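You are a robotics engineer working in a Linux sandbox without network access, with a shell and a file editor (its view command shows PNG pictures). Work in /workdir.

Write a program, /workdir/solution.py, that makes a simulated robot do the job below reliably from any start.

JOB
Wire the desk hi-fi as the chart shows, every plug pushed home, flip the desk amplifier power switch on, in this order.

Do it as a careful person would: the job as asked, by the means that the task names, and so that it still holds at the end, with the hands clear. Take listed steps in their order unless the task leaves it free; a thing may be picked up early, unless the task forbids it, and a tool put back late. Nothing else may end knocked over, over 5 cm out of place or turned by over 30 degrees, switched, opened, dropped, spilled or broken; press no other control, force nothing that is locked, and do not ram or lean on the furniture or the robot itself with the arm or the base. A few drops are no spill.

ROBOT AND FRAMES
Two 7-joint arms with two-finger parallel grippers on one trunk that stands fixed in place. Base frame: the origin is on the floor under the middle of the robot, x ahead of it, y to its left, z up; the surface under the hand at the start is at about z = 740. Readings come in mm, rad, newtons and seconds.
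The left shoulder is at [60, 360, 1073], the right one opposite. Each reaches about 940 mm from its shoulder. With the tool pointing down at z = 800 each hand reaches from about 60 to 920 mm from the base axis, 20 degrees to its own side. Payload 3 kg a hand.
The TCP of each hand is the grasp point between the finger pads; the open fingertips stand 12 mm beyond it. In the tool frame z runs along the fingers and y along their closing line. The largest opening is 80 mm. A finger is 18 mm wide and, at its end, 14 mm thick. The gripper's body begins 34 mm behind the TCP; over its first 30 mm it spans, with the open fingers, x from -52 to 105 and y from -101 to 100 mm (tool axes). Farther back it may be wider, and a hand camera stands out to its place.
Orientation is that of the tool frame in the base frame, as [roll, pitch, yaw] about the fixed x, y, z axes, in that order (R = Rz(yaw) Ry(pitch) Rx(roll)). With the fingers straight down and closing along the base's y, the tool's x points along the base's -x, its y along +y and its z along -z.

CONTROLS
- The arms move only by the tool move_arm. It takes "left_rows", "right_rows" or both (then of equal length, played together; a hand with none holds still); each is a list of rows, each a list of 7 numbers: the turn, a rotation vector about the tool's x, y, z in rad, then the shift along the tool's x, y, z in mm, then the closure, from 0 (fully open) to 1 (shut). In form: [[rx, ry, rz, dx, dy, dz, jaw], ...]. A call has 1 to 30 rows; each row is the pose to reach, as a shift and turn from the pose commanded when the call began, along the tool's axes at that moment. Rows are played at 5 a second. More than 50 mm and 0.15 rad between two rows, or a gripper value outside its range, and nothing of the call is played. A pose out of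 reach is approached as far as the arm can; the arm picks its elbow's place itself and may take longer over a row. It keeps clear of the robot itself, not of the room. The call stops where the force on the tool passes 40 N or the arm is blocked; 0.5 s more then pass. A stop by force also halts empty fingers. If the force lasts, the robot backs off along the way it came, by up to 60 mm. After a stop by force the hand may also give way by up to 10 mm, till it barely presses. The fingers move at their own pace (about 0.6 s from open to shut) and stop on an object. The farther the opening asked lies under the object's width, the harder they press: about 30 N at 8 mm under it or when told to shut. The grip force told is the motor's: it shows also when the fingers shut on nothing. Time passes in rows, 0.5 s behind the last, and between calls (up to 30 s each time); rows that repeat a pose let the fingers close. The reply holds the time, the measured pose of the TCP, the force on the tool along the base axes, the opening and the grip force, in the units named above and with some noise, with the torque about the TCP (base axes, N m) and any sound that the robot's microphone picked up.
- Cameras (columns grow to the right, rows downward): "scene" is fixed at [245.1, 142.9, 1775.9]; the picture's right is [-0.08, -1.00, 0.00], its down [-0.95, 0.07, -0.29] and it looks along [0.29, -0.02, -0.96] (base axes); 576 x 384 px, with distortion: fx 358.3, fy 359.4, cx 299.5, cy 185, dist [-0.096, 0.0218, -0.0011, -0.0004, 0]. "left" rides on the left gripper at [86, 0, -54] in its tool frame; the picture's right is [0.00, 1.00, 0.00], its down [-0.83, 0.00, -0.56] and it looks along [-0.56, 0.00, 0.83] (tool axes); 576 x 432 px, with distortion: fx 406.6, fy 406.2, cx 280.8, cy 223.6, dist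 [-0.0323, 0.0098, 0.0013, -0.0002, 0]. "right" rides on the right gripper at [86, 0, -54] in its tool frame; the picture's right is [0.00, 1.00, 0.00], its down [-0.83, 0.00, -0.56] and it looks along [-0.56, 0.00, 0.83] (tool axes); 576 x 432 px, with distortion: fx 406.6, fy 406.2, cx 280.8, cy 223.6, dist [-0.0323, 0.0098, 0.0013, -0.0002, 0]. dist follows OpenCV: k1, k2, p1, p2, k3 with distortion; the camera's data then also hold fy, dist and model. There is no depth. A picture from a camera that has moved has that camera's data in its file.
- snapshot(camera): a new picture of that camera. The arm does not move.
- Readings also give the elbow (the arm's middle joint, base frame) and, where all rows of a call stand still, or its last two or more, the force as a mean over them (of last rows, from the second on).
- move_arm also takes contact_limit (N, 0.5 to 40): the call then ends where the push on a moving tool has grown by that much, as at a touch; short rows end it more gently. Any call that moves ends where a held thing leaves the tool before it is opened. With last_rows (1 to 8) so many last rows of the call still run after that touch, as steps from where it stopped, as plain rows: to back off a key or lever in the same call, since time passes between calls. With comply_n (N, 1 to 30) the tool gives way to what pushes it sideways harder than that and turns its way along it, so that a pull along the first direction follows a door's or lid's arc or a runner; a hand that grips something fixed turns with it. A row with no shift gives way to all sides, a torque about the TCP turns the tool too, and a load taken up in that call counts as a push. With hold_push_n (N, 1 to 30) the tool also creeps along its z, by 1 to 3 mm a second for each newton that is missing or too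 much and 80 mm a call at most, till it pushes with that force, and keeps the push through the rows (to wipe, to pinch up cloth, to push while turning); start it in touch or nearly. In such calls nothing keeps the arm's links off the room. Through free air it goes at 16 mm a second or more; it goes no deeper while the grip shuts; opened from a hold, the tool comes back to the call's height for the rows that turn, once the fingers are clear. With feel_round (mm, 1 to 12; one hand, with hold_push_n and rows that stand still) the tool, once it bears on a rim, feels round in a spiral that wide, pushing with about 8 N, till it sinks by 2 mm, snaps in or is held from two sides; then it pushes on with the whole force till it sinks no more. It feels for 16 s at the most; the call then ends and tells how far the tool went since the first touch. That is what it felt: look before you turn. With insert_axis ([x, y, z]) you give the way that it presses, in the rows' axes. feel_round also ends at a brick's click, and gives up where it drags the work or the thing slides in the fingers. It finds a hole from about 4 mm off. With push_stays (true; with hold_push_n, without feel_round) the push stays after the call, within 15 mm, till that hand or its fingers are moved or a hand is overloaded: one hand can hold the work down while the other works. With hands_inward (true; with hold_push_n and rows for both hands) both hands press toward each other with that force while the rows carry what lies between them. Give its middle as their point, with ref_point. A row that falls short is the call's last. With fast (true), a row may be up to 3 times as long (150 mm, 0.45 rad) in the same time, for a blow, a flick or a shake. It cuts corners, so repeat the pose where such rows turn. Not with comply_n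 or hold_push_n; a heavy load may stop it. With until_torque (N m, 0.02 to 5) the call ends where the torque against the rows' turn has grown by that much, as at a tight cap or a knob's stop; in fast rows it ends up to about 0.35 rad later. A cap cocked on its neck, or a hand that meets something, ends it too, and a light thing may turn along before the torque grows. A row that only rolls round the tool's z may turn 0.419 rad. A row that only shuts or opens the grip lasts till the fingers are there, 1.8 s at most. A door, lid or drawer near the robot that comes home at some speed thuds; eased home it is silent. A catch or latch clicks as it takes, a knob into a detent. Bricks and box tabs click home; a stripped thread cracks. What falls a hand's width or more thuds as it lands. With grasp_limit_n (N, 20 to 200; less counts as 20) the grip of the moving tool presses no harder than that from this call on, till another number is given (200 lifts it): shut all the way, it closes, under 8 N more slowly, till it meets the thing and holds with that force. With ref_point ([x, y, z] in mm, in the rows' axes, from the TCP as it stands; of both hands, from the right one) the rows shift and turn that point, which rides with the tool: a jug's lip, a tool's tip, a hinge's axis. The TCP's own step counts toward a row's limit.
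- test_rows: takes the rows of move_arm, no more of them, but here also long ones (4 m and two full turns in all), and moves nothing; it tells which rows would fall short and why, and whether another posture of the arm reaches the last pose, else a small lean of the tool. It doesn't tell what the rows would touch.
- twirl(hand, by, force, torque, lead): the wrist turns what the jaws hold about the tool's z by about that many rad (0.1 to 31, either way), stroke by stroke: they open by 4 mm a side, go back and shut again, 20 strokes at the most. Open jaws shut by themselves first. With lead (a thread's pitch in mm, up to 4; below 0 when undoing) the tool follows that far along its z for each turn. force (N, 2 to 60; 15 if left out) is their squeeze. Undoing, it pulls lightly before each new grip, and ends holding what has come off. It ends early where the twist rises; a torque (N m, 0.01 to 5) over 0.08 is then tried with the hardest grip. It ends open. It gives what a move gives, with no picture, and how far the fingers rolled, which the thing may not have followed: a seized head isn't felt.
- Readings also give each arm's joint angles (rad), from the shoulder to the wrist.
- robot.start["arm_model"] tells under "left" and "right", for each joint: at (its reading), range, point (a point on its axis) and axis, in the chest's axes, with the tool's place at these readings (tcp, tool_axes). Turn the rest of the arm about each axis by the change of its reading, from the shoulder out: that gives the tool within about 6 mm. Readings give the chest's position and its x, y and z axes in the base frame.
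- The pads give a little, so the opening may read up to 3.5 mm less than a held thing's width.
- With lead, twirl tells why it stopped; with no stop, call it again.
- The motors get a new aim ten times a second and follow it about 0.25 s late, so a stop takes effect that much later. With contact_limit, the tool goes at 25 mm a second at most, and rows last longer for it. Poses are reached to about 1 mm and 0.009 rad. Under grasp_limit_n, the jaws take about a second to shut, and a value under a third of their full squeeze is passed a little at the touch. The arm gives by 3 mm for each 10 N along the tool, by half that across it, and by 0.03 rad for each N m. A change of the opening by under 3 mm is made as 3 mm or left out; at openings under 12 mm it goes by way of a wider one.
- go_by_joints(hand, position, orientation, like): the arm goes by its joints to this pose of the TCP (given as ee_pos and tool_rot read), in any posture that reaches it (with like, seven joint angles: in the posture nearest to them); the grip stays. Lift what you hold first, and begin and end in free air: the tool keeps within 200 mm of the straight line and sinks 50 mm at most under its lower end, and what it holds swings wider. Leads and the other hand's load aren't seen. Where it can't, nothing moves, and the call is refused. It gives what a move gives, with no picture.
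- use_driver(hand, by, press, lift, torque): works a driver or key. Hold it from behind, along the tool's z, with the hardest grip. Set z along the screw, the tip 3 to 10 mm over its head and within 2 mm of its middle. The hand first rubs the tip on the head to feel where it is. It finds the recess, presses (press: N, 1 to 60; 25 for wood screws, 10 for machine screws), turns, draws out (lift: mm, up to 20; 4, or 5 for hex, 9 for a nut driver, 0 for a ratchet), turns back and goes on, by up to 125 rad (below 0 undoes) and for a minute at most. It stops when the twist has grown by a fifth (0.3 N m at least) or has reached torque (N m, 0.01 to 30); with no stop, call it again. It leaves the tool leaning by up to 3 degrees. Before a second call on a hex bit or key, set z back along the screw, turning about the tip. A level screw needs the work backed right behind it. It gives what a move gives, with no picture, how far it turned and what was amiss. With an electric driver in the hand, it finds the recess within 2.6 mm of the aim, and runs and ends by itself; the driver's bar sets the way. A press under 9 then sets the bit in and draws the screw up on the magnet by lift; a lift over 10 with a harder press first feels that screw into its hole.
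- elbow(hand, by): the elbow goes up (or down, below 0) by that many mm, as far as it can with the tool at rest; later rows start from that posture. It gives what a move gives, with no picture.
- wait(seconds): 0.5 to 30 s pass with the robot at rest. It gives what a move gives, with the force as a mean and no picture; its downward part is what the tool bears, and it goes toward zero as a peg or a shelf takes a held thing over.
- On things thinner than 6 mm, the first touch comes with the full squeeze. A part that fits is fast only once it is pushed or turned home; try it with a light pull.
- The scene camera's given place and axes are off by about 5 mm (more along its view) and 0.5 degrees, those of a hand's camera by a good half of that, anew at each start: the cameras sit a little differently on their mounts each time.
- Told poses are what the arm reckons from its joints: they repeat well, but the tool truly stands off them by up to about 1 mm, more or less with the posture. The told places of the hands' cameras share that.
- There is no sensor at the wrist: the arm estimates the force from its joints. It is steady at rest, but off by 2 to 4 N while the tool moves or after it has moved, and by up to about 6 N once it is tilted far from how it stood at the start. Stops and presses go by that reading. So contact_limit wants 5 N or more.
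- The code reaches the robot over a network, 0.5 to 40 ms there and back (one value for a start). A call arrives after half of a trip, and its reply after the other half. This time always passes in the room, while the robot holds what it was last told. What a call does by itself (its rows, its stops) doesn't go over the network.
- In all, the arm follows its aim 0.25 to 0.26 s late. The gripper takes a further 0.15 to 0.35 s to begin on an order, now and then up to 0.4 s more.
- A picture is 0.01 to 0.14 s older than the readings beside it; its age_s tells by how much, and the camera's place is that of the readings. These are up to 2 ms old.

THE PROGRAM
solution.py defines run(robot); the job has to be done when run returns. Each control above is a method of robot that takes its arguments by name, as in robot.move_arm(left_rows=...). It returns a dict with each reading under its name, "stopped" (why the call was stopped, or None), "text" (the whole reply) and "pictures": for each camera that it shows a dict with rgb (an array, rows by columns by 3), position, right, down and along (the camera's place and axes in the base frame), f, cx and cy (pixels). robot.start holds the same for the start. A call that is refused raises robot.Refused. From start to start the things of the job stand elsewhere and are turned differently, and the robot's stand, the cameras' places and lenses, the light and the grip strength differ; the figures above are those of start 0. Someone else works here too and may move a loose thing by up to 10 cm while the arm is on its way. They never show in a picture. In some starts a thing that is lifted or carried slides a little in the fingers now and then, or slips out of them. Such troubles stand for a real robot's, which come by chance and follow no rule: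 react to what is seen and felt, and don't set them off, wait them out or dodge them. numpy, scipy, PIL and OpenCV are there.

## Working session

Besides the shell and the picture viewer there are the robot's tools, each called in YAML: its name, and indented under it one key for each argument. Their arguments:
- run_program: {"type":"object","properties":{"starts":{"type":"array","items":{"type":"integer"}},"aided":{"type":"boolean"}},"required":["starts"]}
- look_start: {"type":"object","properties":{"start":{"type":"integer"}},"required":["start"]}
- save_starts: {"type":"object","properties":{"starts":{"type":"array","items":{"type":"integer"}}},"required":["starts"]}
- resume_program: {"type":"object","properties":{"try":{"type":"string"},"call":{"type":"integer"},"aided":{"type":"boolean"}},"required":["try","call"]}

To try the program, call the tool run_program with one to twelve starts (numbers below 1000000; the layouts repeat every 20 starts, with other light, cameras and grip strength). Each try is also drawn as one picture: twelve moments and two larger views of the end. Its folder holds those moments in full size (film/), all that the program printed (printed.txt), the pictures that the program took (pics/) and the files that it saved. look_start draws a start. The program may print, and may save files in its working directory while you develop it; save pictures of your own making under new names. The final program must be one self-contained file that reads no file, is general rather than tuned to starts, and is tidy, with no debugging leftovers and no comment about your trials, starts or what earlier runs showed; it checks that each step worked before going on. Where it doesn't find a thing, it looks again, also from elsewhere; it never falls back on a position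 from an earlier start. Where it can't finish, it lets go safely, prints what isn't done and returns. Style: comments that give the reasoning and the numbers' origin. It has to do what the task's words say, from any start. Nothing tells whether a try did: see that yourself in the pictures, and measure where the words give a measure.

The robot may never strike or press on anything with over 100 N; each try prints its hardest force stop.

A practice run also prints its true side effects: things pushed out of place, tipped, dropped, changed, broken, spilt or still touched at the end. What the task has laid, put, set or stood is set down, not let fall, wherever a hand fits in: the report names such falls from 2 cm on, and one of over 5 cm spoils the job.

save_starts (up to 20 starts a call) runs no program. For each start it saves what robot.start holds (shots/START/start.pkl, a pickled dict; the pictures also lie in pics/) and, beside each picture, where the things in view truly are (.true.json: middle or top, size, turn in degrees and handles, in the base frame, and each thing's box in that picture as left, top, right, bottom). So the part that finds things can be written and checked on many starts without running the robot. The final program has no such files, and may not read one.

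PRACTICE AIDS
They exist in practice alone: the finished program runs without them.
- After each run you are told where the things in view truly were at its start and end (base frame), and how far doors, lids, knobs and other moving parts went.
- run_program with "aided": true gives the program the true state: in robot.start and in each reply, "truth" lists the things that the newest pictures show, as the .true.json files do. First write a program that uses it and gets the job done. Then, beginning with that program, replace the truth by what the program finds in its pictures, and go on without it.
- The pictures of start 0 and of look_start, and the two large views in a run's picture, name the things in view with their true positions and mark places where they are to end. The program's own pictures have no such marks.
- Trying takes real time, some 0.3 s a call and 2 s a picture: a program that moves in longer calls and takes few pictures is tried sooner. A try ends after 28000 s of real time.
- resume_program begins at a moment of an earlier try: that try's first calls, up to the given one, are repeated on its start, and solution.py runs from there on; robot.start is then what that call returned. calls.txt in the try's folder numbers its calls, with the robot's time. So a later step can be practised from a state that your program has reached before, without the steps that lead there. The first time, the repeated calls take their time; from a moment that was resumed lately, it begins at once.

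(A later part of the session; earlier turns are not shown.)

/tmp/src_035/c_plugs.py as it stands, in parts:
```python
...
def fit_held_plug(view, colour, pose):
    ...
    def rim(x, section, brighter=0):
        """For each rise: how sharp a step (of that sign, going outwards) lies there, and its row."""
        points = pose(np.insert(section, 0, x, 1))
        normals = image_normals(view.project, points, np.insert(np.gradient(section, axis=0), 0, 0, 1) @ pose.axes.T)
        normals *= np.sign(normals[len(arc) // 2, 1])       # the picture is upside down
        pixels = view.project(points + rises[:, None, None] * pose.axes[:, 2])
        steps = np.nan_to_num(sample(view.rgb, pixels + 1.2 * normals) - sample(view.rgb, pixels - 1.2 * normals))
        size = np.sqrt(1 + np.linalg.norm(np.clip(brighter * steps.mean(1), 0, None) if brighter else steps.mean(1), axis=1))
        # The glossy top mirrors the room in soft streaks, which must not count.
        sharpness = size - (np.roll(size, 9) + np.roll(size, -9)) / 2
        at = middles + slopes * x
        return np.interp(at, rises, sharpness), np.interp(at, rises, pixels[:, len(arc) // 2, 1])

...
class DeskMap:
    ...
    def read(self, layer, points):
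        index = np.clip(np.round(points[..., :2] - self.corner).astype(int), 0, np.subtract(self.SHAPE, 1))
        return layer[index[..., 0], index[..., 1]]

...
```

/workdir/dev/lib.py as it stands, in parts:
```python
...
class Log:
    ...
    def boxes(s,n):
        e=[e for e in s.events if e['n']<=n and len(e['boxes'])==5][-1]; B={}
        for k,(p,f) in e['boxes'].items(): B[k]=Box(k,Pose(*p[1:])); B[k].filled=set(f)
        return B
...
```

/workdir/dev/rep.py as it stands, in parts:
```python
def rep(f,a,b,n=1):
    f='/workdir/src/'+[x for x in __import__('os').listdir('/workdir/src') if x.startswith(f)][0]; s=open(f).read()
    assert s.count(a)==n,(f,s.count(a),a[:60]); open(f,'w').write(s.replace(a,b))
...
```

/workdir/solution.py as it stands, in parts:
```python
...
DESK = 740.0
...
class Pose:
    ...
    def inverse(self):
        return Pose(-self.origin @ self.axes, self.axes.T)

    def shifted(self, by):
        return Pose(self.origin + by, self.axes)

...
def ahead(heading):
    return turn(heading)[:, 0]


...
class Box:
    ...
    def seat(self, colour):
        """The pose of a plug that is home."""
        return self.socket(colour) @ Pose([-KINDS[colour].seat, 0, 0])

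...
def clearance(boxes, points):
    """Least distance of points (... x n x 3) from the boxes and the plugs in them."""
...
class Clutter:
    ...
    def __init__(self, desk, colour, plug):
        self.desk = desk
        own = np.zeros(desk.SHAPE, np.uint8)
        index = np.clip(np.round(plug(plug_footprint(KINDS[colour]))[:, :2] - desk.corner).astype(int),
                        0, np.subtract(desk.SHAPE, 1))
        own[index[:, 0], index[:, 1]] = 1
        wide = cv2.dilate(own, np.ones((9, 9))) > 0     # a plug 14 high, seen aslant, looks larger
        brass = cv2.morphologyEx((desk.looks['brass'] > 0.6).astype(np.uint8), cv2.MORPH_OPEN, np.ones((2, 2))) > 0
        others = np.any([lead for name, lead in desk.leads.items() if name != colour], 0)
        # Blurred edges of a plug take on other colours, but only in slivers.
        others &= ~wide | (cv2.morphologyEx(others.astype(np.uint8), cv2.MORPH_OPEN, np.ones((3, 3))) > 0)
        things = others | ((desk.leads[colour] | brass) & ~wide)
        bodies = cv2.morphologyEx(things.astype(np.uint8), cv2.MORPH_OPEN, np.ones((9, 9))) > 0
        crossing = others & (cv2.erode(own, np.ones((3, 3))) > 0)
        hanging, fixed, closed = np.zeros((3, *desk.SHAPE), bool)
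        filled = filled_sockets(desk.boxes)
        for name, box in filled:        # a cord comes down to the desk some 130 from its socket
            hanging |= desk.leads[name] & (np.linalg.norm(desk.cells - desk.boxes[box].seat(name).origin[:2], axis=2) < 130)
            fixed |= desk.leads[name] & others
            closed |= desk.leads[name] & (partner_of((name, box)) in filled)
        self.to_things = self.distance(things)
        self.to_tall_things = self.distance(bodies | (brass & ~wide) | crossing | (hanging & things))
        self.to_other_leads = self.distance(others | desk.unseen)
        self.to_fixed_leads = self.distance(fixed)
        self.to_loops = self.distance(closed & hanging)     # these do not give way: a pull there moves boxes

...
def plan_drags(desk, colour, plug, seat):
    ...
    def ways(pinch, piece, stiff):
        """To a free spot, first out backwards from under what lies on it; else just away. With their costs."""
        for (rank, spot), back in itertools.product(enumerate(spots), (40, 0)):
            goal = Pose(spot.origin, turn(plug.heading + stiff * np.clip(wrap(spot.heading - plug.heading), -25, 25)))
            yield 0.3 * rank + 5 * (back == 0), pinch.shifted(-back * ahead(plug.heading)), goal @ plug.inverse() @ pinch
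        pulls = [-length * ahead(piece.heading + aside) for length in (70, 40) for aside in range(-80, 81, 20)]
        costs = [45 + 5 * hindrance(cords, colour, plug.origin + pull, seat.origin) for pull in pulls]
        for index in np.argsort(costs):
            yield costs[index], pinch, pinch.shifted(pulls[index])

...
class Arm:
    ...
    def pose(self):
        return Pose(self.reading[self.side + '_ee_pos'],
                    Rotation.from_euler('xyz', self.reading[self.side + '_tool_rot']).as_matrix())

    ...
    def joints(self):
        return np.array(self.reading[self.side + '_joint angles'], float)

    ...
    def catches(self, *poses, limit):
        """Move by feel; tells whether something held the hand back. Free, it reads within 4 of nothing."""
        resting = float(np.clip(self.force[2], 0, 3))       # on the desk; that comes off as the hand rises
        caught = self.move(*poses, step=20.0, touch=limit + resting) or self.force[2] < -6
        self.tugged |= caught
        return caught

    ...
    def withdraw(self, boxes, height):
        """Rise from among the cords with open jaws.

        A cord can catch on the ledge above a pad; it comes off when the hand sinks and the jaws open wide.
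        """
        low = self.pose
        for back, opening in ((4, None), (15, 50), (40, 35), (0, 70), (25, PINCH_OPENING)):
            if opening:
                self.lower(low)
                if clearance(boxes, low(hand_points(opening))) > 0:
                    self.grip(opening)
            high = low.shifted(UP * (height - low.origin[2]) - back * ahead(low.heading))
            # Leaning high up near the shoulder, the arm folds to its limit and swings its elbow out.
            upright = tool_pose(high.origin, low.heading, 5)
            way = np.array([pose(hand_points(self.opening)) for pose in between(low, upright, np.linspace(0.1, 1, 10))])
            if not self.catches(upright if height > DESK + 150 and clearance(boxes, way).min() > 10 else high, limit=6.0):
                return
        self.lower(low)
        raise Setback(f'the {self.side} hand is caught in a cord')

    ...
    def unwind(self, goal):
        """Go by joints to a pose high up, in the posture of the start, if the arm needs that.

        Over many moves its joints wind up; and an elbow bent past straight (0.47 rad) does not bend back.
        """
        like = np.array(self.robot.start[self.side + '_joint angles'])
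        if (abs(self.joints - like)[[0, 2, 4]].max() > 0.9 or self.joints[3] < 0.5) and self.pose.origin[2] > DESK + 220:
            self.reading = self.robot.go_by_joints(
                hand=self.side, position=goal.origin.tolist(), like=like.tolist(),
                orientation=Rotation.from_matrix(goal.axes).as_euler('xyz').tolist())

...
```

```bash
cd /workdir; cat src/a_head.py src/f_job.py
```

```text
"""Wire the desk hi-fi as its chart shows, then switch the amplifier on.

The chart joins each lead to the two sockets that bear its colour. For every socket the
robot finds a plug of that colour from above, measures the socket from the front, takes
the plug, measures how it sits in the fingers, feels it into the hole and looks whether
it is home. A plug that cannot be taken where it lies is first moved to a free spot.

Lengths are in mm, forces in N and angles in degrees unless said otherwise. The frame of
a plug has x along its pins, that of a box has x into its socket face; both have z up.
"""
import itertools
import re
from collections import Counter, namedtuple
from functools import lru_cache

import cv2
import numpy as np
from scipy.optimize import least_squares
from scipy.spatial.transform import Rotation

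# ---------------------------------------------------------------------------------------
# The hi-fi. Sizes are measured on the parts; where they stand is found anew in each run.
# ---------------------------------------------------------------------------------------

DESK = 740.0
LYING = DESK + 7.0              # axis of a lying plug: both kinds are 14 thick
SOCKET_HEIGHT = DESK + 36.3
FACE_FOOT = DESK + 8.0          # the boxes stand on a recessed plinth
BOX_DEPTH = 150.0
SLIDE = 36.0                    # a pushed box is backed by the riser behind it within this way

# Along a plug's axis, from its middle: the black strain relief runs from -reach to rear,
# the coloured body on to front, the brass on to reach. The box's face is at seat when the
# plug is home. The TCP goes at grip, the fingers leaning forward by tilt: so the hand
# stays clear of the box when the plug is home, and the hand camera clear of the desk.
# pin is the length that goes into the socket; the plug stays there if let go spare short of home.
Kind = namedtuple('Kind', 'width reach rear front seat pins relief grip tilt pin spare')
PHONO = Kind(14.0, 24.5, -14.5, 11.5, 15.5, (0.0,), 4.0, -5.5, 22.0, 9.0, 0.0)
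BANANA = Kind(32.0, 27.0, -17.0, 11.0, 11.0, (-9.5, 9.5), 4.6, -18.0, 27.0, 16.0, 7.0)
KINDS = {'orange': PHONO, 'white': PHONO, 'red': PHONO, 'green': BANANA, 'blue': BANANA}

# sockets: colour -> place to the left of the face's middle. tone: see View.
# extras: what stands on top, as (x from, x to, y from, y to, height over the desk).
BoxType = namedtuple('BoxType', 'width height tone sockets extras')
BOX_TYPES = {
    'amplifier': BoxType(260, 70, (0.63, -0.1, -1.27),
                         {'white': 105.0, 'red': 63.0, 'blue': -5.0, 'green': -80.0},
                         [(55, 150, -50, 50, 142), (55, 150, -130, 130, 112)]),
    'converter': BoxType(140, 66, (-0.02, 0.07, -0.1),
                         {'orange': 42.5, 'white': -3.5, 'red': -46.0}, [(50, 110, -30, 30, 120)]),
    'player': BoxType(150, 69, (-0.03, 0.1, -0.83), {'orange': -35.0}, []),
    'left speaker': BoxType(110, 190, (0.03, -0.06, -1.45), {'blue': 0.0}, []),
    'right speaker': BoxType(110, 190, (0.03, -0.06, -1.45), {'green': 0.0}, []),
}

# The chart: the boxes that each lead joins.
CHART = {
    'orange': ('player', 'converter'),
    'white': ('converter', 'amplifier'),
    'red': ('converter', 'amplifier'),
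    'green': ('amplifier', 'right speaker'),
    'blue': ('left speaker', 'amplifier'),
}
CORD_LENGTHS = {'orange': 285, 'white': 295, 'red': 295, 'green': 350, 'blue': 850}

# On the amplifier's top, in that box's frame: the pilot lamp, and the pivot of the power
# switch, a lever of 15 that leans towards the face when off and away from it when on.
LAMP = np.array([22.0, -45.0, DESK + 72 - SOCKET_HEIGHT])
SWITCH_PIVOT = np.array([27.0, -85.0, DESK + 70 - SOCKET_HEIGHT])

UP = np.array([0.0, 0.0, 1.0])


class Pose:
    """A frame, given by its origin and the matrix whose columns are its axes."""

    def __init__(self, origin, axes=np.eye(3)):
        self.origin = np.array(origin, float)
        self.axes = axes

    def __call__(self, points):
        return np.asarray(points, float) @ self.axes.T + self.origin

    def __matmul__(self, inner):
        return Pose(self(inner.origin), self.axes @ inner.axes)

    def inverse(self):
        return Pose(-self.origin @ self.axes, self.axes.T)

    def shifted(self, by):
        return Pose(self.origin + by, self.axes)

    @property
    def heading(self):
        """Read off the y axis, which stays level in plugs, boxes and tools alike."""
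        return float(np.degrees(np.arctan2(-self.axes[0, 1], self.axes[1, 1])))


def turn(heading, pitch=0.0):
    """Axes of a thing that points along heading, its nose lowered by pitch."""
    return Rotation.from_euler('ZY', [heading, pitch], degrees=True).as_matrix()


def ahead(heading):
    return turn(heading)[:, 0]


def tool_pose(origin, heading, tilt):
    """Fingers down, leaning along heading by tilt, with the camera behind them."""
    return Pose(origin, turn(heading, -tilt) @ np.diag([-1.0, 1.0, -1.0]))


def wrap(angle):
    return (angle + 180.0) % 360.0 - 180.0


def grid(*axes):
    """All combinations of the given values, one to a row."""
    return np.stack(np.meshgrid(*axes, indexing='ij'), -1).reshape(-1, len(axes)).astype(float)


def circle(radius, count):
    angles = np.linspace(0, 2 * np.pi, count, endpoint=False)
    return radius * np.c_[np.cos(angles), np.sin(angles)]


def ramp(values, start, end):
    """0 at start, 1 at end."""
    return np.clip((values - start) / (end - start), 0.0, 1.0)


class Box:
    """A box of the hi-fi; its pose has the origin mid-face at the height of the sockets."""

    def __init__(self, name, pose):
        self.name, self.pose, self.type = name, pose, BOX_TYPES[name]
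        self.filled = set()     # colours of the sockets that hold a plug

    def socket(self, colour):
        return self.pose @ Pose([0, self.type.sockets[colour], 0])

    def place(self, colour, socket):
        """Put the box where it has that socket at that pose."""
        self.pose = socket @ Pose([0, -self.type.sockets[colour], 0])

    def seat(self, colour):
        """The pose of a plug that is home."""
        return self.socket(colour) @ Pose([-KINDS[colour].seat, 0, 0])

    def blocks(self):
        """The room it takes up, as (x from, x to, y from, y to, height over the desk)."""
        half = self.type.width / 2
        blocks = [(0, BOX_DEPTH, -half, half, self.type.height), *self.type.extras]
        for colour in self.filled:
            kind, y = KINDS[colour], self.type.sockets[colour]
            blocks.append((-kind.seat - kind.reach, 0, y - kind.width / 2, y + kind.width / 2,
                           SOCKET_HEIGHT + 7 - DESK))
        return np.array(blocks, float)


# ---------------------------------------------------------------------------------------
# The job
# ---------------------------------------------------------------------------------------

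class Job:
    """A socket is named by (colour, name of its box)."""

    def __init__(self, robot):
        self.robot = robot
        self.arms = {side: Arm(robot, side) for side in ('left', 'right')}
        self.arm = self.arms['right']
        self.boxes = {}
        self.loose = {colour: [] for colour in CHART}       # where plugs were last seen lying
        self.edge = -np.inf             # x of the desk's front edge, once it has been seen
        self.troubles = Counter()       # setbacks so far, by socket
        self.entangled = set()          # sockets whose plug is to be drawn free by its cord first
        self.crowded = set()            # lying plugs that another lead may shift when that is moved
        self.failed_grasps = []
        self.missed_plug = Pose([0, 0, 0])
        self.picked_at = None
        self.switched_on = False

    # -- hands ---------------------------------------------------------------------------

    def park(self, arm):
        """High up before its own shoulder, out of the other hand's way."""
        rest = tool_pose([400, 390 * arm.sign, 1080], 0, 0)
        if distances(arm.pose, rest)[0] > 20:
            self.attempt(arm.travel, self.boxes, rest, 80)
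            self.attempt(arm.unwind, rest)
            if distances(arm.pose, rest)[0] > 20:
                raise Setback(f'the {arm.side} hand has not got clear')
            arm.raise_elbow()

    def use(self, arm):
        self.arm = arm
        self.park(self.other_arm)
        return arm

    @property
    def other_arm(self):
        return self.arms['left' if self.arm.side == 'right' else 'right']

    def arm_for(self, place):
        """Both hands reach to 50 past the middle; more of the sockets lie on the left."""
        return self.arms['left' if place[1] > 20 else 'right']

    def get_clear(self):
        """After a setback: lay what is held back where it was, and rise off the desk by feel."""
        arm = self.arm
        if len(arm.load):
            self.attempt(self.set_down, self.picked_at)
        if arm.squeezes:
            arm.release()
        self.park(arm)

    # -- looking -------------------------------------------------------------------------

    def face_x(self, place):
        """x of the foremost box face within the hand's half width of a place."""
        gaps = {box: abs(box.pose.origin[1] - place[1]) - box.type.width / 2 for box in self.boxes.values()}
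        return min(box.pose.origin[0] for box, gap in gaps.items() if gap <= max(100, min(gaps.values())))

    def survey(self, names):
        """Find boxes from high up, where each camera sees 700 mm of the row; else from other places."""
        missing = list(names)
        for x, left_y, right_y in ((410, 300, -200), (470, 450, -330), (350, 200, -90)):
            views = []
            for side, y in (('right', right_y), ('left', left_y)):
                self.arms[side].travel(self.boxes, tool_pose([x, y, 1080], 0, 5), 80)
                views.append(self.arms[side].view())
            for name in list(missing):
                box = self.boxes.get(name) or Box(name, None)
                empty = [colour for colour in box.type.sockets if colour not in box.filled]
                pose = find_box(views, name, empty, [other for other in self.boxes.values() if other is not box])
                if pose:
                    box.pose, self.boxes[name] = pose, box
                    missing.remove(name)
            if not missing:
                return
        raise Setback('not found: ' + ', '.join(missing))

    def calibrate(self, arm):
        """Look at the desk and the pads against it; elsewhere if leads behind them spoil their outline."""
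        for y in (300, 360, 420, 240):
            y *= arm.sign
            arm.travel(self.boxes, tool_pose([self.face_x([0, y]) - 150, y, 900], 0, -30), 80)
            view = arm.view()
            arm.hue, mount = view.hue, calibrate_mount(view.picture, arm.told_mount, arm.opening)
            if mount:
                arm.mount = mount
                return
        print(f'The {arm.side} camera is used as told: its pads did not show clearly.')

    def look_down(self, place):
        """Map the desk from 320 above a place, and note the plugs. The hand stays 40 over the speakers."""
        arm = self.arm if place[1] * self.arm.sign > -70 else self.use(self.other_arm)
        poses = [tool_pose([x, place[1], DESK + 230], 0, -28)
                 for x in np.clip(place[0] + 35, 380, self.face_x(place) - 60) - np.arange(0, 200, 30)]
        # At its full stretch the elbow flips over and locks, so 15 of reach are kept in hand.
        pose = next((pose for pose in poses if arm.reaches(pose.shifted([15, 0, 0]))), None)
        if not pose:
            return None
        arm.travel(self.boxes, pose, 80)
        desk = DeskMap(arm.view(), self.boxes, place)
        self.edge = desk.edge or self.edge
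        for colour in CHART:
            seen = desk.plugs(colour) if self.open_sockets(colour) else []
            places = [place, *(plug.origin for plug in seen)]
            kept = [plug for plug in self.loose[colour]
                    if not desk.shows(plug) and np.linalg.norm((places - plug.origin)[:, :2], axis=1).min() > 30]
            self.loose[colour] = seen + kept
            self.crowded.update(plug for plug in seen for other, _ in self.open_sockets()
                                if other != colour and desk.crowds(other, colour, plug))
        return desk

    def look_for_plugs(self, offsets):
        """Look before the sockets, from left to right, for as long as a plug of their colour is missing."""
        places = []
        for offset, (colour, name) in itertools.product(offsets, self.open_sockets()):
            place = self.boxes[name].socket(colour).origin + [*offset, 0]
            if (len(self.loose[colour]) < len(self.open_sockets(colour))
                    and all(np.linalg.norm(place - other) > 100 for other in places)):
                places.append(place)
                self.look_down(place)

    def known_plugs(self):
        """The lying plug for each open socket, shared out so that no cord will cross itself."""
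        known = {}
        for colour in CHART:
            sockets = self.open_sockets(colour)
            plugs = self.loose[colour][:len(sockets)]
            if len(plugs) == 2:
                left = plugs[0].axes[:, 1] + plugs[1].axes[:, 1] + [0, 0.5, 0]
                plugs.sort(key=lambda plug: -plug.origin @ left)
            elif plugs:
                sockets.sort(key=lambda socket: distances(self.boxes[socket[1]].socket(colour), plugs[0])[0])
            known.update(zip(sockets, plugs))
        return known

    def look_at_socket(self, socket, aside=0.0):
        """From so near that what is left of the camera's error counts for little."""
        self.arm.travel(self.boxes, tool_pose(socket([-62, aside, 60]), socket.heading, 8),
                        None if len(self.arm.load) else 80)
        return self.arm.view()

    def locate_socket(self, colour, box):
        """Measure an empty socket anew, with the hand that will fill it; tells whether it showed."""
        for aside in (0, 25, -25):
            socket = measure_socket(self.look_at_socket(box.socket(colour), aside), box, colour)
            if socket:
                box.place(colour, socket)
                return True
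        return False

    def locate_plug(self, colour, box):
        """The pose of the plug in a socket; None if the socket shows empty. The box is placed anew by either."""
        for aside in (0, 25, -25):
            view = self.look_at_socket(box.socket(colour), aside)
            socket = measure_socket(view, box, colour)
            if socket:
                box.place(colour, socket)
                return None
            plug = fit_plugged(view, colour, box.seat(colour))
            if plug:
                x, y, _ = plug([KINDS[colour].seat, 0, 0])
                box.place(colour, Pose([x, y, SOCKET_HEIGHT], box.pose.axes))
                return plug
        return box.seat(colour)      # cords hide both; pressing will tell
< truncated lines 330-439 >
...most.

        Tells whether it went in; if not, the hand backs off.
        """
        def gap():
            return (home.origin - arm.pose.origin) @ inward

        arm, inward, aim, height = self.arm, ahead(home.heading), home.shifted(rise * UP), home.origin[2] + 0.5
        arm.travel(self.boxes, aim.shifted(-(kind.pin + 22) * inward))
        arm.carry(aim.shifted(-(kind.pin + 8) * inward))
        free, arm.snapped = arm.force, False
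        # The face's distance is the least sure of all measures, to about 5.
        arm.move(aim.shifted(min(beyond, 5) * inward), step=1.5, touch=6.0)
        # A socket grips the last 0.7 of a pin, so a touch at its full length is one on the rim.
        if gap() < 0.95 * kind.pin:
            arm.push(inward, gap() + beyond, free, height)
        if not arm.snapped and gap() > 0.6 * kind.pin:
            sank = arm.play(arm.rows(arm.pose, [arm.pose] * 10), hold_push_n=10, feel_round=4,
                            insert_axis=(inward @ arm.pose.axes).tolist())
            arm.push(inward, min(gap() + beyond, np.inf if sank else 7), free, height)
        if not arm.snapped and gap() < 0.6 * kind.pin and gap() + beyond > 2:       # jammed, mostly by drooping
            arm.push(inward, gap() + beyond, free, height + 2)
        return arm.snapped or beyond < 0 and gap() + beyond < 2

    def insert(self, colour, box, gripped, ringed):
        """Put the held plug into its socket and let go of it; False if it will not go in as it is held.

        Within the ring of another lead it goes straight there, so as not to lift that ring.
        """
        arm, kind = self.arm, KINDS[colour]
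        for go, (aside, rise) in enumerate(((0, 0), (15, -2), (-15, 2))):
            if go:      # a failed push may have shifted the box
                self.locate_socket(colour, box)
            held = self.measure_hold(colour, box, gripped, aside) if go or not ringed else None
            if arm.opening < kind.width - 4:
                arm.load = ()
                raise Setback(f'the {colour} plug slipped out of the fingers')
            if not held and go:     # it has turned; at first it may only be a cord lying across that hides it
                break
            held, seat = held or gripped, box.seat(colour)
            arm.load = [held(part) for part in plug_parts(kind)]
            home = seat @ held.inverse()
            hand = home(hand_points(arm.opening))
            room = clearance(self.boxes, hand)
            if room < -kind.spare or home(HAND_HULL)[:, 2].min() < DESK + 15:
                break
            # If the hand would meet a box first, it stops short, and the plug is pressed home afterwards.
            entered = self.feel_in(kind, home, rise, headway(self.boxes, box, hand) if room > 0.5 else room - 1.5)
            slid = max((arm.pose.origin - home.origin) @ seat.axes[:, 0], 0)
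            box.pose = box.pose.shifted(slid * seat.axes[:, 0])
            # A plug that withstands a light pull is in its socket, if not yet home.
            if entered or arm.move(arm.pose.shifted(-25 * seat.axes[:, 0]), step=2.5, touch=7.0):
                box.filled.add(colour)
                self.let_go()
                return True
        return False

    def let_go(self):
        arm = self.arm
        arm.release(on_desk=False)
        arm.withdraw(self.boxes, arm.pose.origin[2] + 30)

    def press_home(self, colour, box, plug, rise):
        """Push on the back of a plug's body, the fingers shut on its strain relief; tells whether it was there."""
        arm, kind, inward = self.arm, KINDS[colour], box.pose.axes[:, 0]
        # The fingers' leading corners, 13 ahead of the TCP and 8 under it, come down 3 behind the body.
        back = plug([kind.rear - 3, 0, 0])
        tool = tool_pose(back - 13 * inward + 7 * UP, box.pose.heading, kind.tilt)
        arm.travel(self.boxes, tool.shifted(30 * UP), 24)
        if arm.lower(tool) > 4:
            raise Setback(f'the fingers met something above the {colour} plug')
        arm.snapped = False
        arm.jaws(0)
        found, start = arm.opening > 0.4, arm.pose.origin
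        if found:
            # Held level, the plug has the 3 and up to its pin's length to go before the box slides.
            way = min(3 + kind.pin + SLIDE, headway(self.boxes, box, tool(hand_points(arm.opening))))
            arm.push(inward, way, arm.force, start[2] + SOCKET_HEIGHT - back[2] + rise)
            box.pose = box.pose.shifted(max((arm.pose.origin - start) @ inward - 3, 0) * inward)
        self.let_go()
        return found

    def confirm(self, colour, box, snapped=True):
        """See that a plug is in its socket, and press it till it has snapped; strike it off if it has gone.

        The last 3 of its way do not show, but a plug that withstands six presses at different angles is home.
        """
        for rise in (0.5, -1.5, 2.5, -3.0, 1.5, 0.0, None):
            plug = self.locate_plug(colour, box)
            if plug and (snapped or rise is None):
                return
            if not (plug and self.press_home(colour, box, plug, rise)):
                box.filled.remove(colour)
                raise Setback(f'the {colour} plug is not in the {box.name}')
            snapped = self.arm.snapped
            if not snapped:     # the box may have turned under a push, and the plug with it
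                box.place(colour, Pose(box.socket(colour).origin, turn((box.pose.heading + plug.heading) / 2)))

    def check_empty(self, colour, box):
        """Measure a socket before its plug is touched: a setback may have shifted the box or left the plug in it."""
        if self.locate_socket(colour, box):
            return
        if fit_plugged(self.look_at_socket(box.socket(colour)), colour, box.seat(colour)):
            box.filled.add(colour)
            self.loose[colour].clear()
            self.confirm(colour, box, False)
        else:
            self.survey([box.name])
        raise Setback(f'the {colour} socket of the {box.name} did not show empty')

    def connect(self, desk, colour, plug, box, grasp):
        """Take a plug to its socket, or to a free spot if it does not sit firmly enough for that."""
        held, deep = self.take(colour, plug, grasp)
        firm = grasp.firm and deep
        cords = hanging_cords(self.boxes, filled_sockets(self.boxes))
        ringed = firm and is_ringed(cords, plug.origin) and not is_trapped(cords, plug.origin, box.seat(colour).origin)
        self.lift(SOCKET_HEIGHT + 8 if ringed else HOVER, grasp.covered)
        if firm and self.insert(colour, box, held, ringed):
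            return self.confirm(colour, box, self.arm.snapped)
        spots = [spot @ held.inverse() for spot in free_spots(desk, colour, plug, box.seat(colour))[:10]]
        self.set_down(next(filter(self.arm.reaches, spots), self.picked_at))
        if firm:
            raise Setback(f'the {colour} plug would not go in as it was held')

    # -- the steps in their order --------------------------------------------------------

    def open_sockets(self, colour=None):
        """The empty sockets from left to right, of one colour or of all."""
        sockets = [(own, box.name) for box in self.boxes.values() for own in box.type.sockets
                   if own not in box.filled and colour in (own, None)]
        return sorted(sockets, key=lambda socket: -self.boxes[socket[1]].socket(socket[0]).origin[1])

    def recover_plugs(self):
        """No plug lies where plugs should: search more widely, and last in the sockets themselves."""
        self.look_for_plugs([(-130, 0), (-260, 0), (-130, -160), (-130, 160), (-280, -190), (-280, 190)])
        if self.known_plugs():
            return
        colour, name = min(self.open_sockets(), key=lambda socket: self.troubles[socket])
        self.troubles[colour, name] += 1
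        self.use(self.arm_for(self.boxes[name].socket(colour).origin))
        self.check_empty(colour, self.boxes[name])
        raise Setback(f'no {colour} plug is to be seen')

    def would_wind(self, socket, plug):
        """Lifted out of a closed lead that its cord came in under, a plug winds the two together.

        That can drag boxes along, so it is risked (by feel) only when drawing it out has failed.
        """
        ends = [self.boxes[name].socket(socket[0]).origin for name in CHART[socket[0]]]
        return (self.troubles[socket] < 4
                and is_trapped(hanging_cords(self.boxes, filled_sockets(self.boxes)), plug.origin, *ends))

    def wire_next(self):
        """Fill the socket that least hinders the rest; if no plug lies free, move one to where it will."""
        def in_view(key):
            return bool(desk and desk.centres(plugs[key]))

        def cost(key):
            # The long blue cord can hang over the desk's edge, and a nudge then sends it all to the floor.
            urgency = 3 * (key[0] == 'blue') * ramp(plugs[key].origin[0] - self.edge, 140, 50)
            urgency += 2.5 * (plugs[key] in self.crowded and not put_off[key])
            # Each look changes the costs a little, so a plug in view is favoured more with every look.
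            return (hindrances[key] - urgency + 0.5 * self.troubles[key] + put_off[key]
                    + 0.15 * (1 + looks[key]) * (not in_view(key)))

        self.look_for_plugs([(-150, -80), (-260, -80)])
        desk, put_off, looks = None, Counter(), Counter()
        for _ in range(30):
            plugs = self.known_plugs()
            if not plugs:
                return self.recover_plugs()
            hindrances = rank_sockets(self.boxes, plugs)
            socket = min(plugs, key=cost)
            colour, box, plug = socket[0], self.boxes[socket[1]], plugs[socket]
            seat = box.seat(colour).origin
            if not in_view(socket):
                looks[socket] += 1
                self.use(self.arm_for(seat))
                for aside in (0, 55, -55):      # a cord that hangs over a plug hides it only from straight above
                    desk = self.look_down(plug.origin + [0, aside, 0])
                    if socket in self.known_plugs():
                        break
                else:
                    self.troubles[socket] += 1
                continue
            self.use(self.arm_for(seat))
            grasp = self.choose_grasp(desk, colour, plug, box)
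            if not grasp:
                self.use(self.arm_for(seat))
            stuck = not grasp or socket in self.entangled or self.would_wind(socket, plug)
            # Moving a plug to a free spot is one more handling; drawing it there often needs a second.
            extra, first = 3.0 if stuck else 1.5 * (not grasp.firm), not put_off[socket]
            put_off[socket] += extra
            if extra and first:
                continue
            try:
                self.entangled.discard(socket)
                self.troubles[socket] += bool(extra)
                if grasp and grasp.firm or np.linalg.norm(plug.origin - seat) < 55:
                    self.check_empty(colour, box)
                if stuck and self.drag(desk, colour, plug, box):
                    return
                if grasp:
                    return self.connect(desk, colour, plug, box, grasp)
            except Setback as trouble:
                self.troubles[socket] += 1
                if not stuck and (isinstance(trouble, Snag) or self.troubles[socket] % 3 == 0):
                    self.entangled.add(socket)
                raise
        raise Setback('no plug can be got at')

    def check_wiring(self):
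        """Look at every plug once more: a tug at a cord may have pulled it out or turned its box."""
        for box in sorted(self.boxes.values(), key=lambda box: -box.pose.origin[1]):
            for colour in sorted(box.filled, key=lambda colour: -box.type.sockets[colour]):
                self.use(self.arm_for(box.socket(colour).origin))
                self.confirm(colour, box)
        for arm in self.arms.values():
            arm.tugged = False

    def lamp_is_lit(self):
        """Lit, the pilot lamp's 95 mm2 outshine the desk; unlit, all round it is darker by 0.5."""
        amplifier = self.boxes['amplifier'].pose
        view = self.look_at_socket(amplifier @ Pose(SWITCH_PIVOT - [20, 0, 0]))
        around = amplifier(LAMP + grid(np.arange(-10, 11), np.arange(-10, 11), [0]))
        return (view.tone_at(around)[:, 2] > 0.1).sum() > 30

    def flip_switch(self):
        """Push the lever away with the back of a shut finger, till it clicks.

        The hand is turned a quarter, so that its width does not meet the right speaker.
        """
        amplifier = self.boxes['amplifier'].pose
        pivot, inward = amplifier(SWITCH_PIVOT), amplifier.axes[:, 0]
        arm = self.use(self.arm_for(pivot))
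        if not self.lamp_is_lit():
            # The fingertips pass 8 over the pivot and meet the lever with the TCP 20 before it.
            start = tool_pose(pivot - 27 * inward + 20.5 * UP, amplifier.heading - 90, 0)
            arm.travel(self.boxes, start.shifted(-40 * inward + 15 * UP), 0)
            arm.move(start, step=15.0)
            arm.snapped = False
            arm.push(inward, 25, arm.force, start.origin[2])
            arm.move(start.shifted(-20 * inward + 15 * UP), step=15.0)
            if not self.lamp_is_lit():
                raise Setback('the pilot lamp has not come on')
        self.switched_on = True

    def step(self):
        if len(self.boxes) < len(BOX_TYPES):
            self.survey([name for name in BOX_TYPES if name not in self.boxes])
        for arm in self.arms.values():
            if arm.hue is None:
                self.calibrate(arm)
        if not self.open_sockets() or any(arm.tugged for arm in self.arms.values()):
            self.check_wiring()
        if self.open_sockets():
            self.wire_next()
        else:
            self.flip_switch()

    def attempt(self, action, *arguments):
        try:
            action(*arguments)
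            return True
        except (Setback, self.robot.Refused) as trouble:
            print('Setback:', trouble)
            return False

    def run(self):
        setbacks = 0
        for _ in range(60):     # twelve steps would do; the rest is for moving plugs and new tries
            if self.switched_on or setbacks >= 20:
                break
            if not self.attempt(self.step):
                setbacks += 1
                self.attempt(self.get_clear)
        for arm in self.arms.values():
            self.attempt(self.park, arm)
        for colour, names in CHART.items():
            for name in names:
                if (colour, name) not in filled_sockets(self.boxes):
                    print(f'Not done: the {colour} plug is not in the {name}.')
        print('Wired and switched on.' if self.switched_on else 'Not done: the amplifier is not switched on.')


def run(robot):
    Job(robot).run()
```

```bash
cd /workdir; cat > /tmp/p20.py <<'EOF'
exec(open('/workdir/dev/rep.py').read())
rep('c',"""        size = np.sqrt(1 + np.linalg.norm(np.clip(brighter * steps.mean(1), 0, None) if brighter else steps.mean(1), axis=1))
""","""        step = np.clip(brighter * steps.mean(1), 0, None) if brighter else steps.mean(1)
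        size = np.sqrt(1 + np.linalg.norm(step, axis=1))
""")
rep('d',"""            hanging |= desk.leads[name] & (np.linalg.norm(desk.cells - desk.boxes[box].seat(name).origin[:2], axis=2) < 130)
""","""            from_seat = np.linalg.norm(desk.cells - desk.boxes[box].seat(name).origin[:2], axis=2)
            hanging |= desk.leads[name] & (from_seat < 130)
""")
rep('d',"""            yield 0.3 * rank + 5 * (back == 0), pinch.shifted(-back * ahead(plug.heading)), goal @ plug.inverse() @ pinch
""","""            yield (0.3 * rank + 5 * (back == 0), pinch.shifted(-back * ahead(plug.heading)),
                   goal @ plug.inverse() @ pinch)
""")
rep('e',"""            if not self.catches(upright if height > DESK + 150 and clearance(boxes, way).min() > 10 else high, limit=6.0):
""","""            straightens = height > DESK + 150 and clearance(boxes, way).min() > 10
            if not self.catches(upright if straightens else high, limit=6.0):
""")
rep('e',"""        if (abs(self.joints - like)[[0, 2, 4]].max() > 0.9 or self.joints[3] < 0.5) and self.pose.origin[2] > DESK + 220:
""","""        wound = abs(self.joints - like)[[0, 2, 4]].max() > 0.9 or self.joints[3] < 0.5
        if wound and self.pose.origin[2] > DESK + 220:
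""")
EOF
python3 /tmp/p20.py; sed -n 85,125p src/c_plugs.py; python3 dev/build.py final; awk 'length>120' solution.py; python3 -m pyflakes solution.py 2>&1 | head; cp -r src /tmp/src_final1; md5sum solution.py
```

```text
        plug = fit_plug(view, colour, seat, spans, (1.3, 1, 1, 3, 1))
        plug = plug and fit_plug(view, colour, plug, (3, 1, 0, 3, 9), (0.7, 0.5, 1, 1.5, 1.5), doubts=(9, 9, 1, 9, 5))
        if plug:
            mouth = plug([KINDS[colour].seat, 0, 0])
            return plug.shifted(view.cast(mouth, seat.origin[2]) - mouth)
    return None


def fit_held_plug(view, colour, pose):
    """A held plug's pose, given the one it has if it lay flat and has not slid; else None.

    The pads fix its side and heading, and from behind a slide along its axis hardly shows.
    That leaves its height and pitch, which the upper halves of four rims tell.
    """
    kind = KINDS[colour]
    arc = circle(1, 36)[3:16]
    rises = np.arange(-14, 14.01, 0.1)

    def rim(x, section, brighter=0):
        """For each rise: how sharp a step (of that sign, going outwards) lies there, and its row."""
        points = pose(np.insert(section, 0, x, 1))
        normals = image_normals(view.project, points, np.insert(np.gradient(section, axis=0), 0, 0, 1) @ pose.axes.T)
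        normals *= np.sign(normals[len(arc) // 2, 1])       # the picture is upside down
        pixels = view.project(points + rises[:, None, None] * pose.axes[:, 2])
        steps = np.nan_to_num(sample(view.rgb, pixels + 1.2 * normals) - sample(view.rgb, pixels - 1.2 * normals))
        step = np.clip(brighter * steps.mean(1), 0, None) if brighter else steps.mean(1)
        size = np.sqrt(1 + np.linalg.norm(step, axis=1))
        # The glossy top mirrors the room in soft streaks, which must not count.
        sharpness = size - (np.roll(size, 9) + np.roll(size, -9)) / 2
        at = middles + slopes * x
        return np.interp(at, rises, sharpness), np.interp(at, rises, pixels[:, len(arc) // 2, 1])

    middles, slopes = grid(np.arange(-7, 7.01, 0.1), np.arange(-0.35, 0.351, 0.005)).T
    top = arc * 6.9 if kind is PHONO else np.c_[arc[:, 0] * 13, np.full(len(arc), 6.9)]
    cord, _ = rim(-kind.reach, arc * 2.5, -1)
    relief, _ = rim(kind.rear, arc * kind.relief, 1)
    rear, rear_row = rim(kind.rear + 1.3, top)
    front, front_row = rim(kind.front - 1, top)
    front[front_row < rear_row + 4] = 0.5        # hidden behind the rear rim, if the plug points down
    best = (cord + relief + rear + front - 0.05 * middles ** 2 - 10 * slopes ** 2).argmax()
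    middle, slope = middles[best], slopes[best]
1809 lines
python3.13: No module named pyflakes
ac49b43a58ac45f96b36d1ffa0893ba6  solution.py
```

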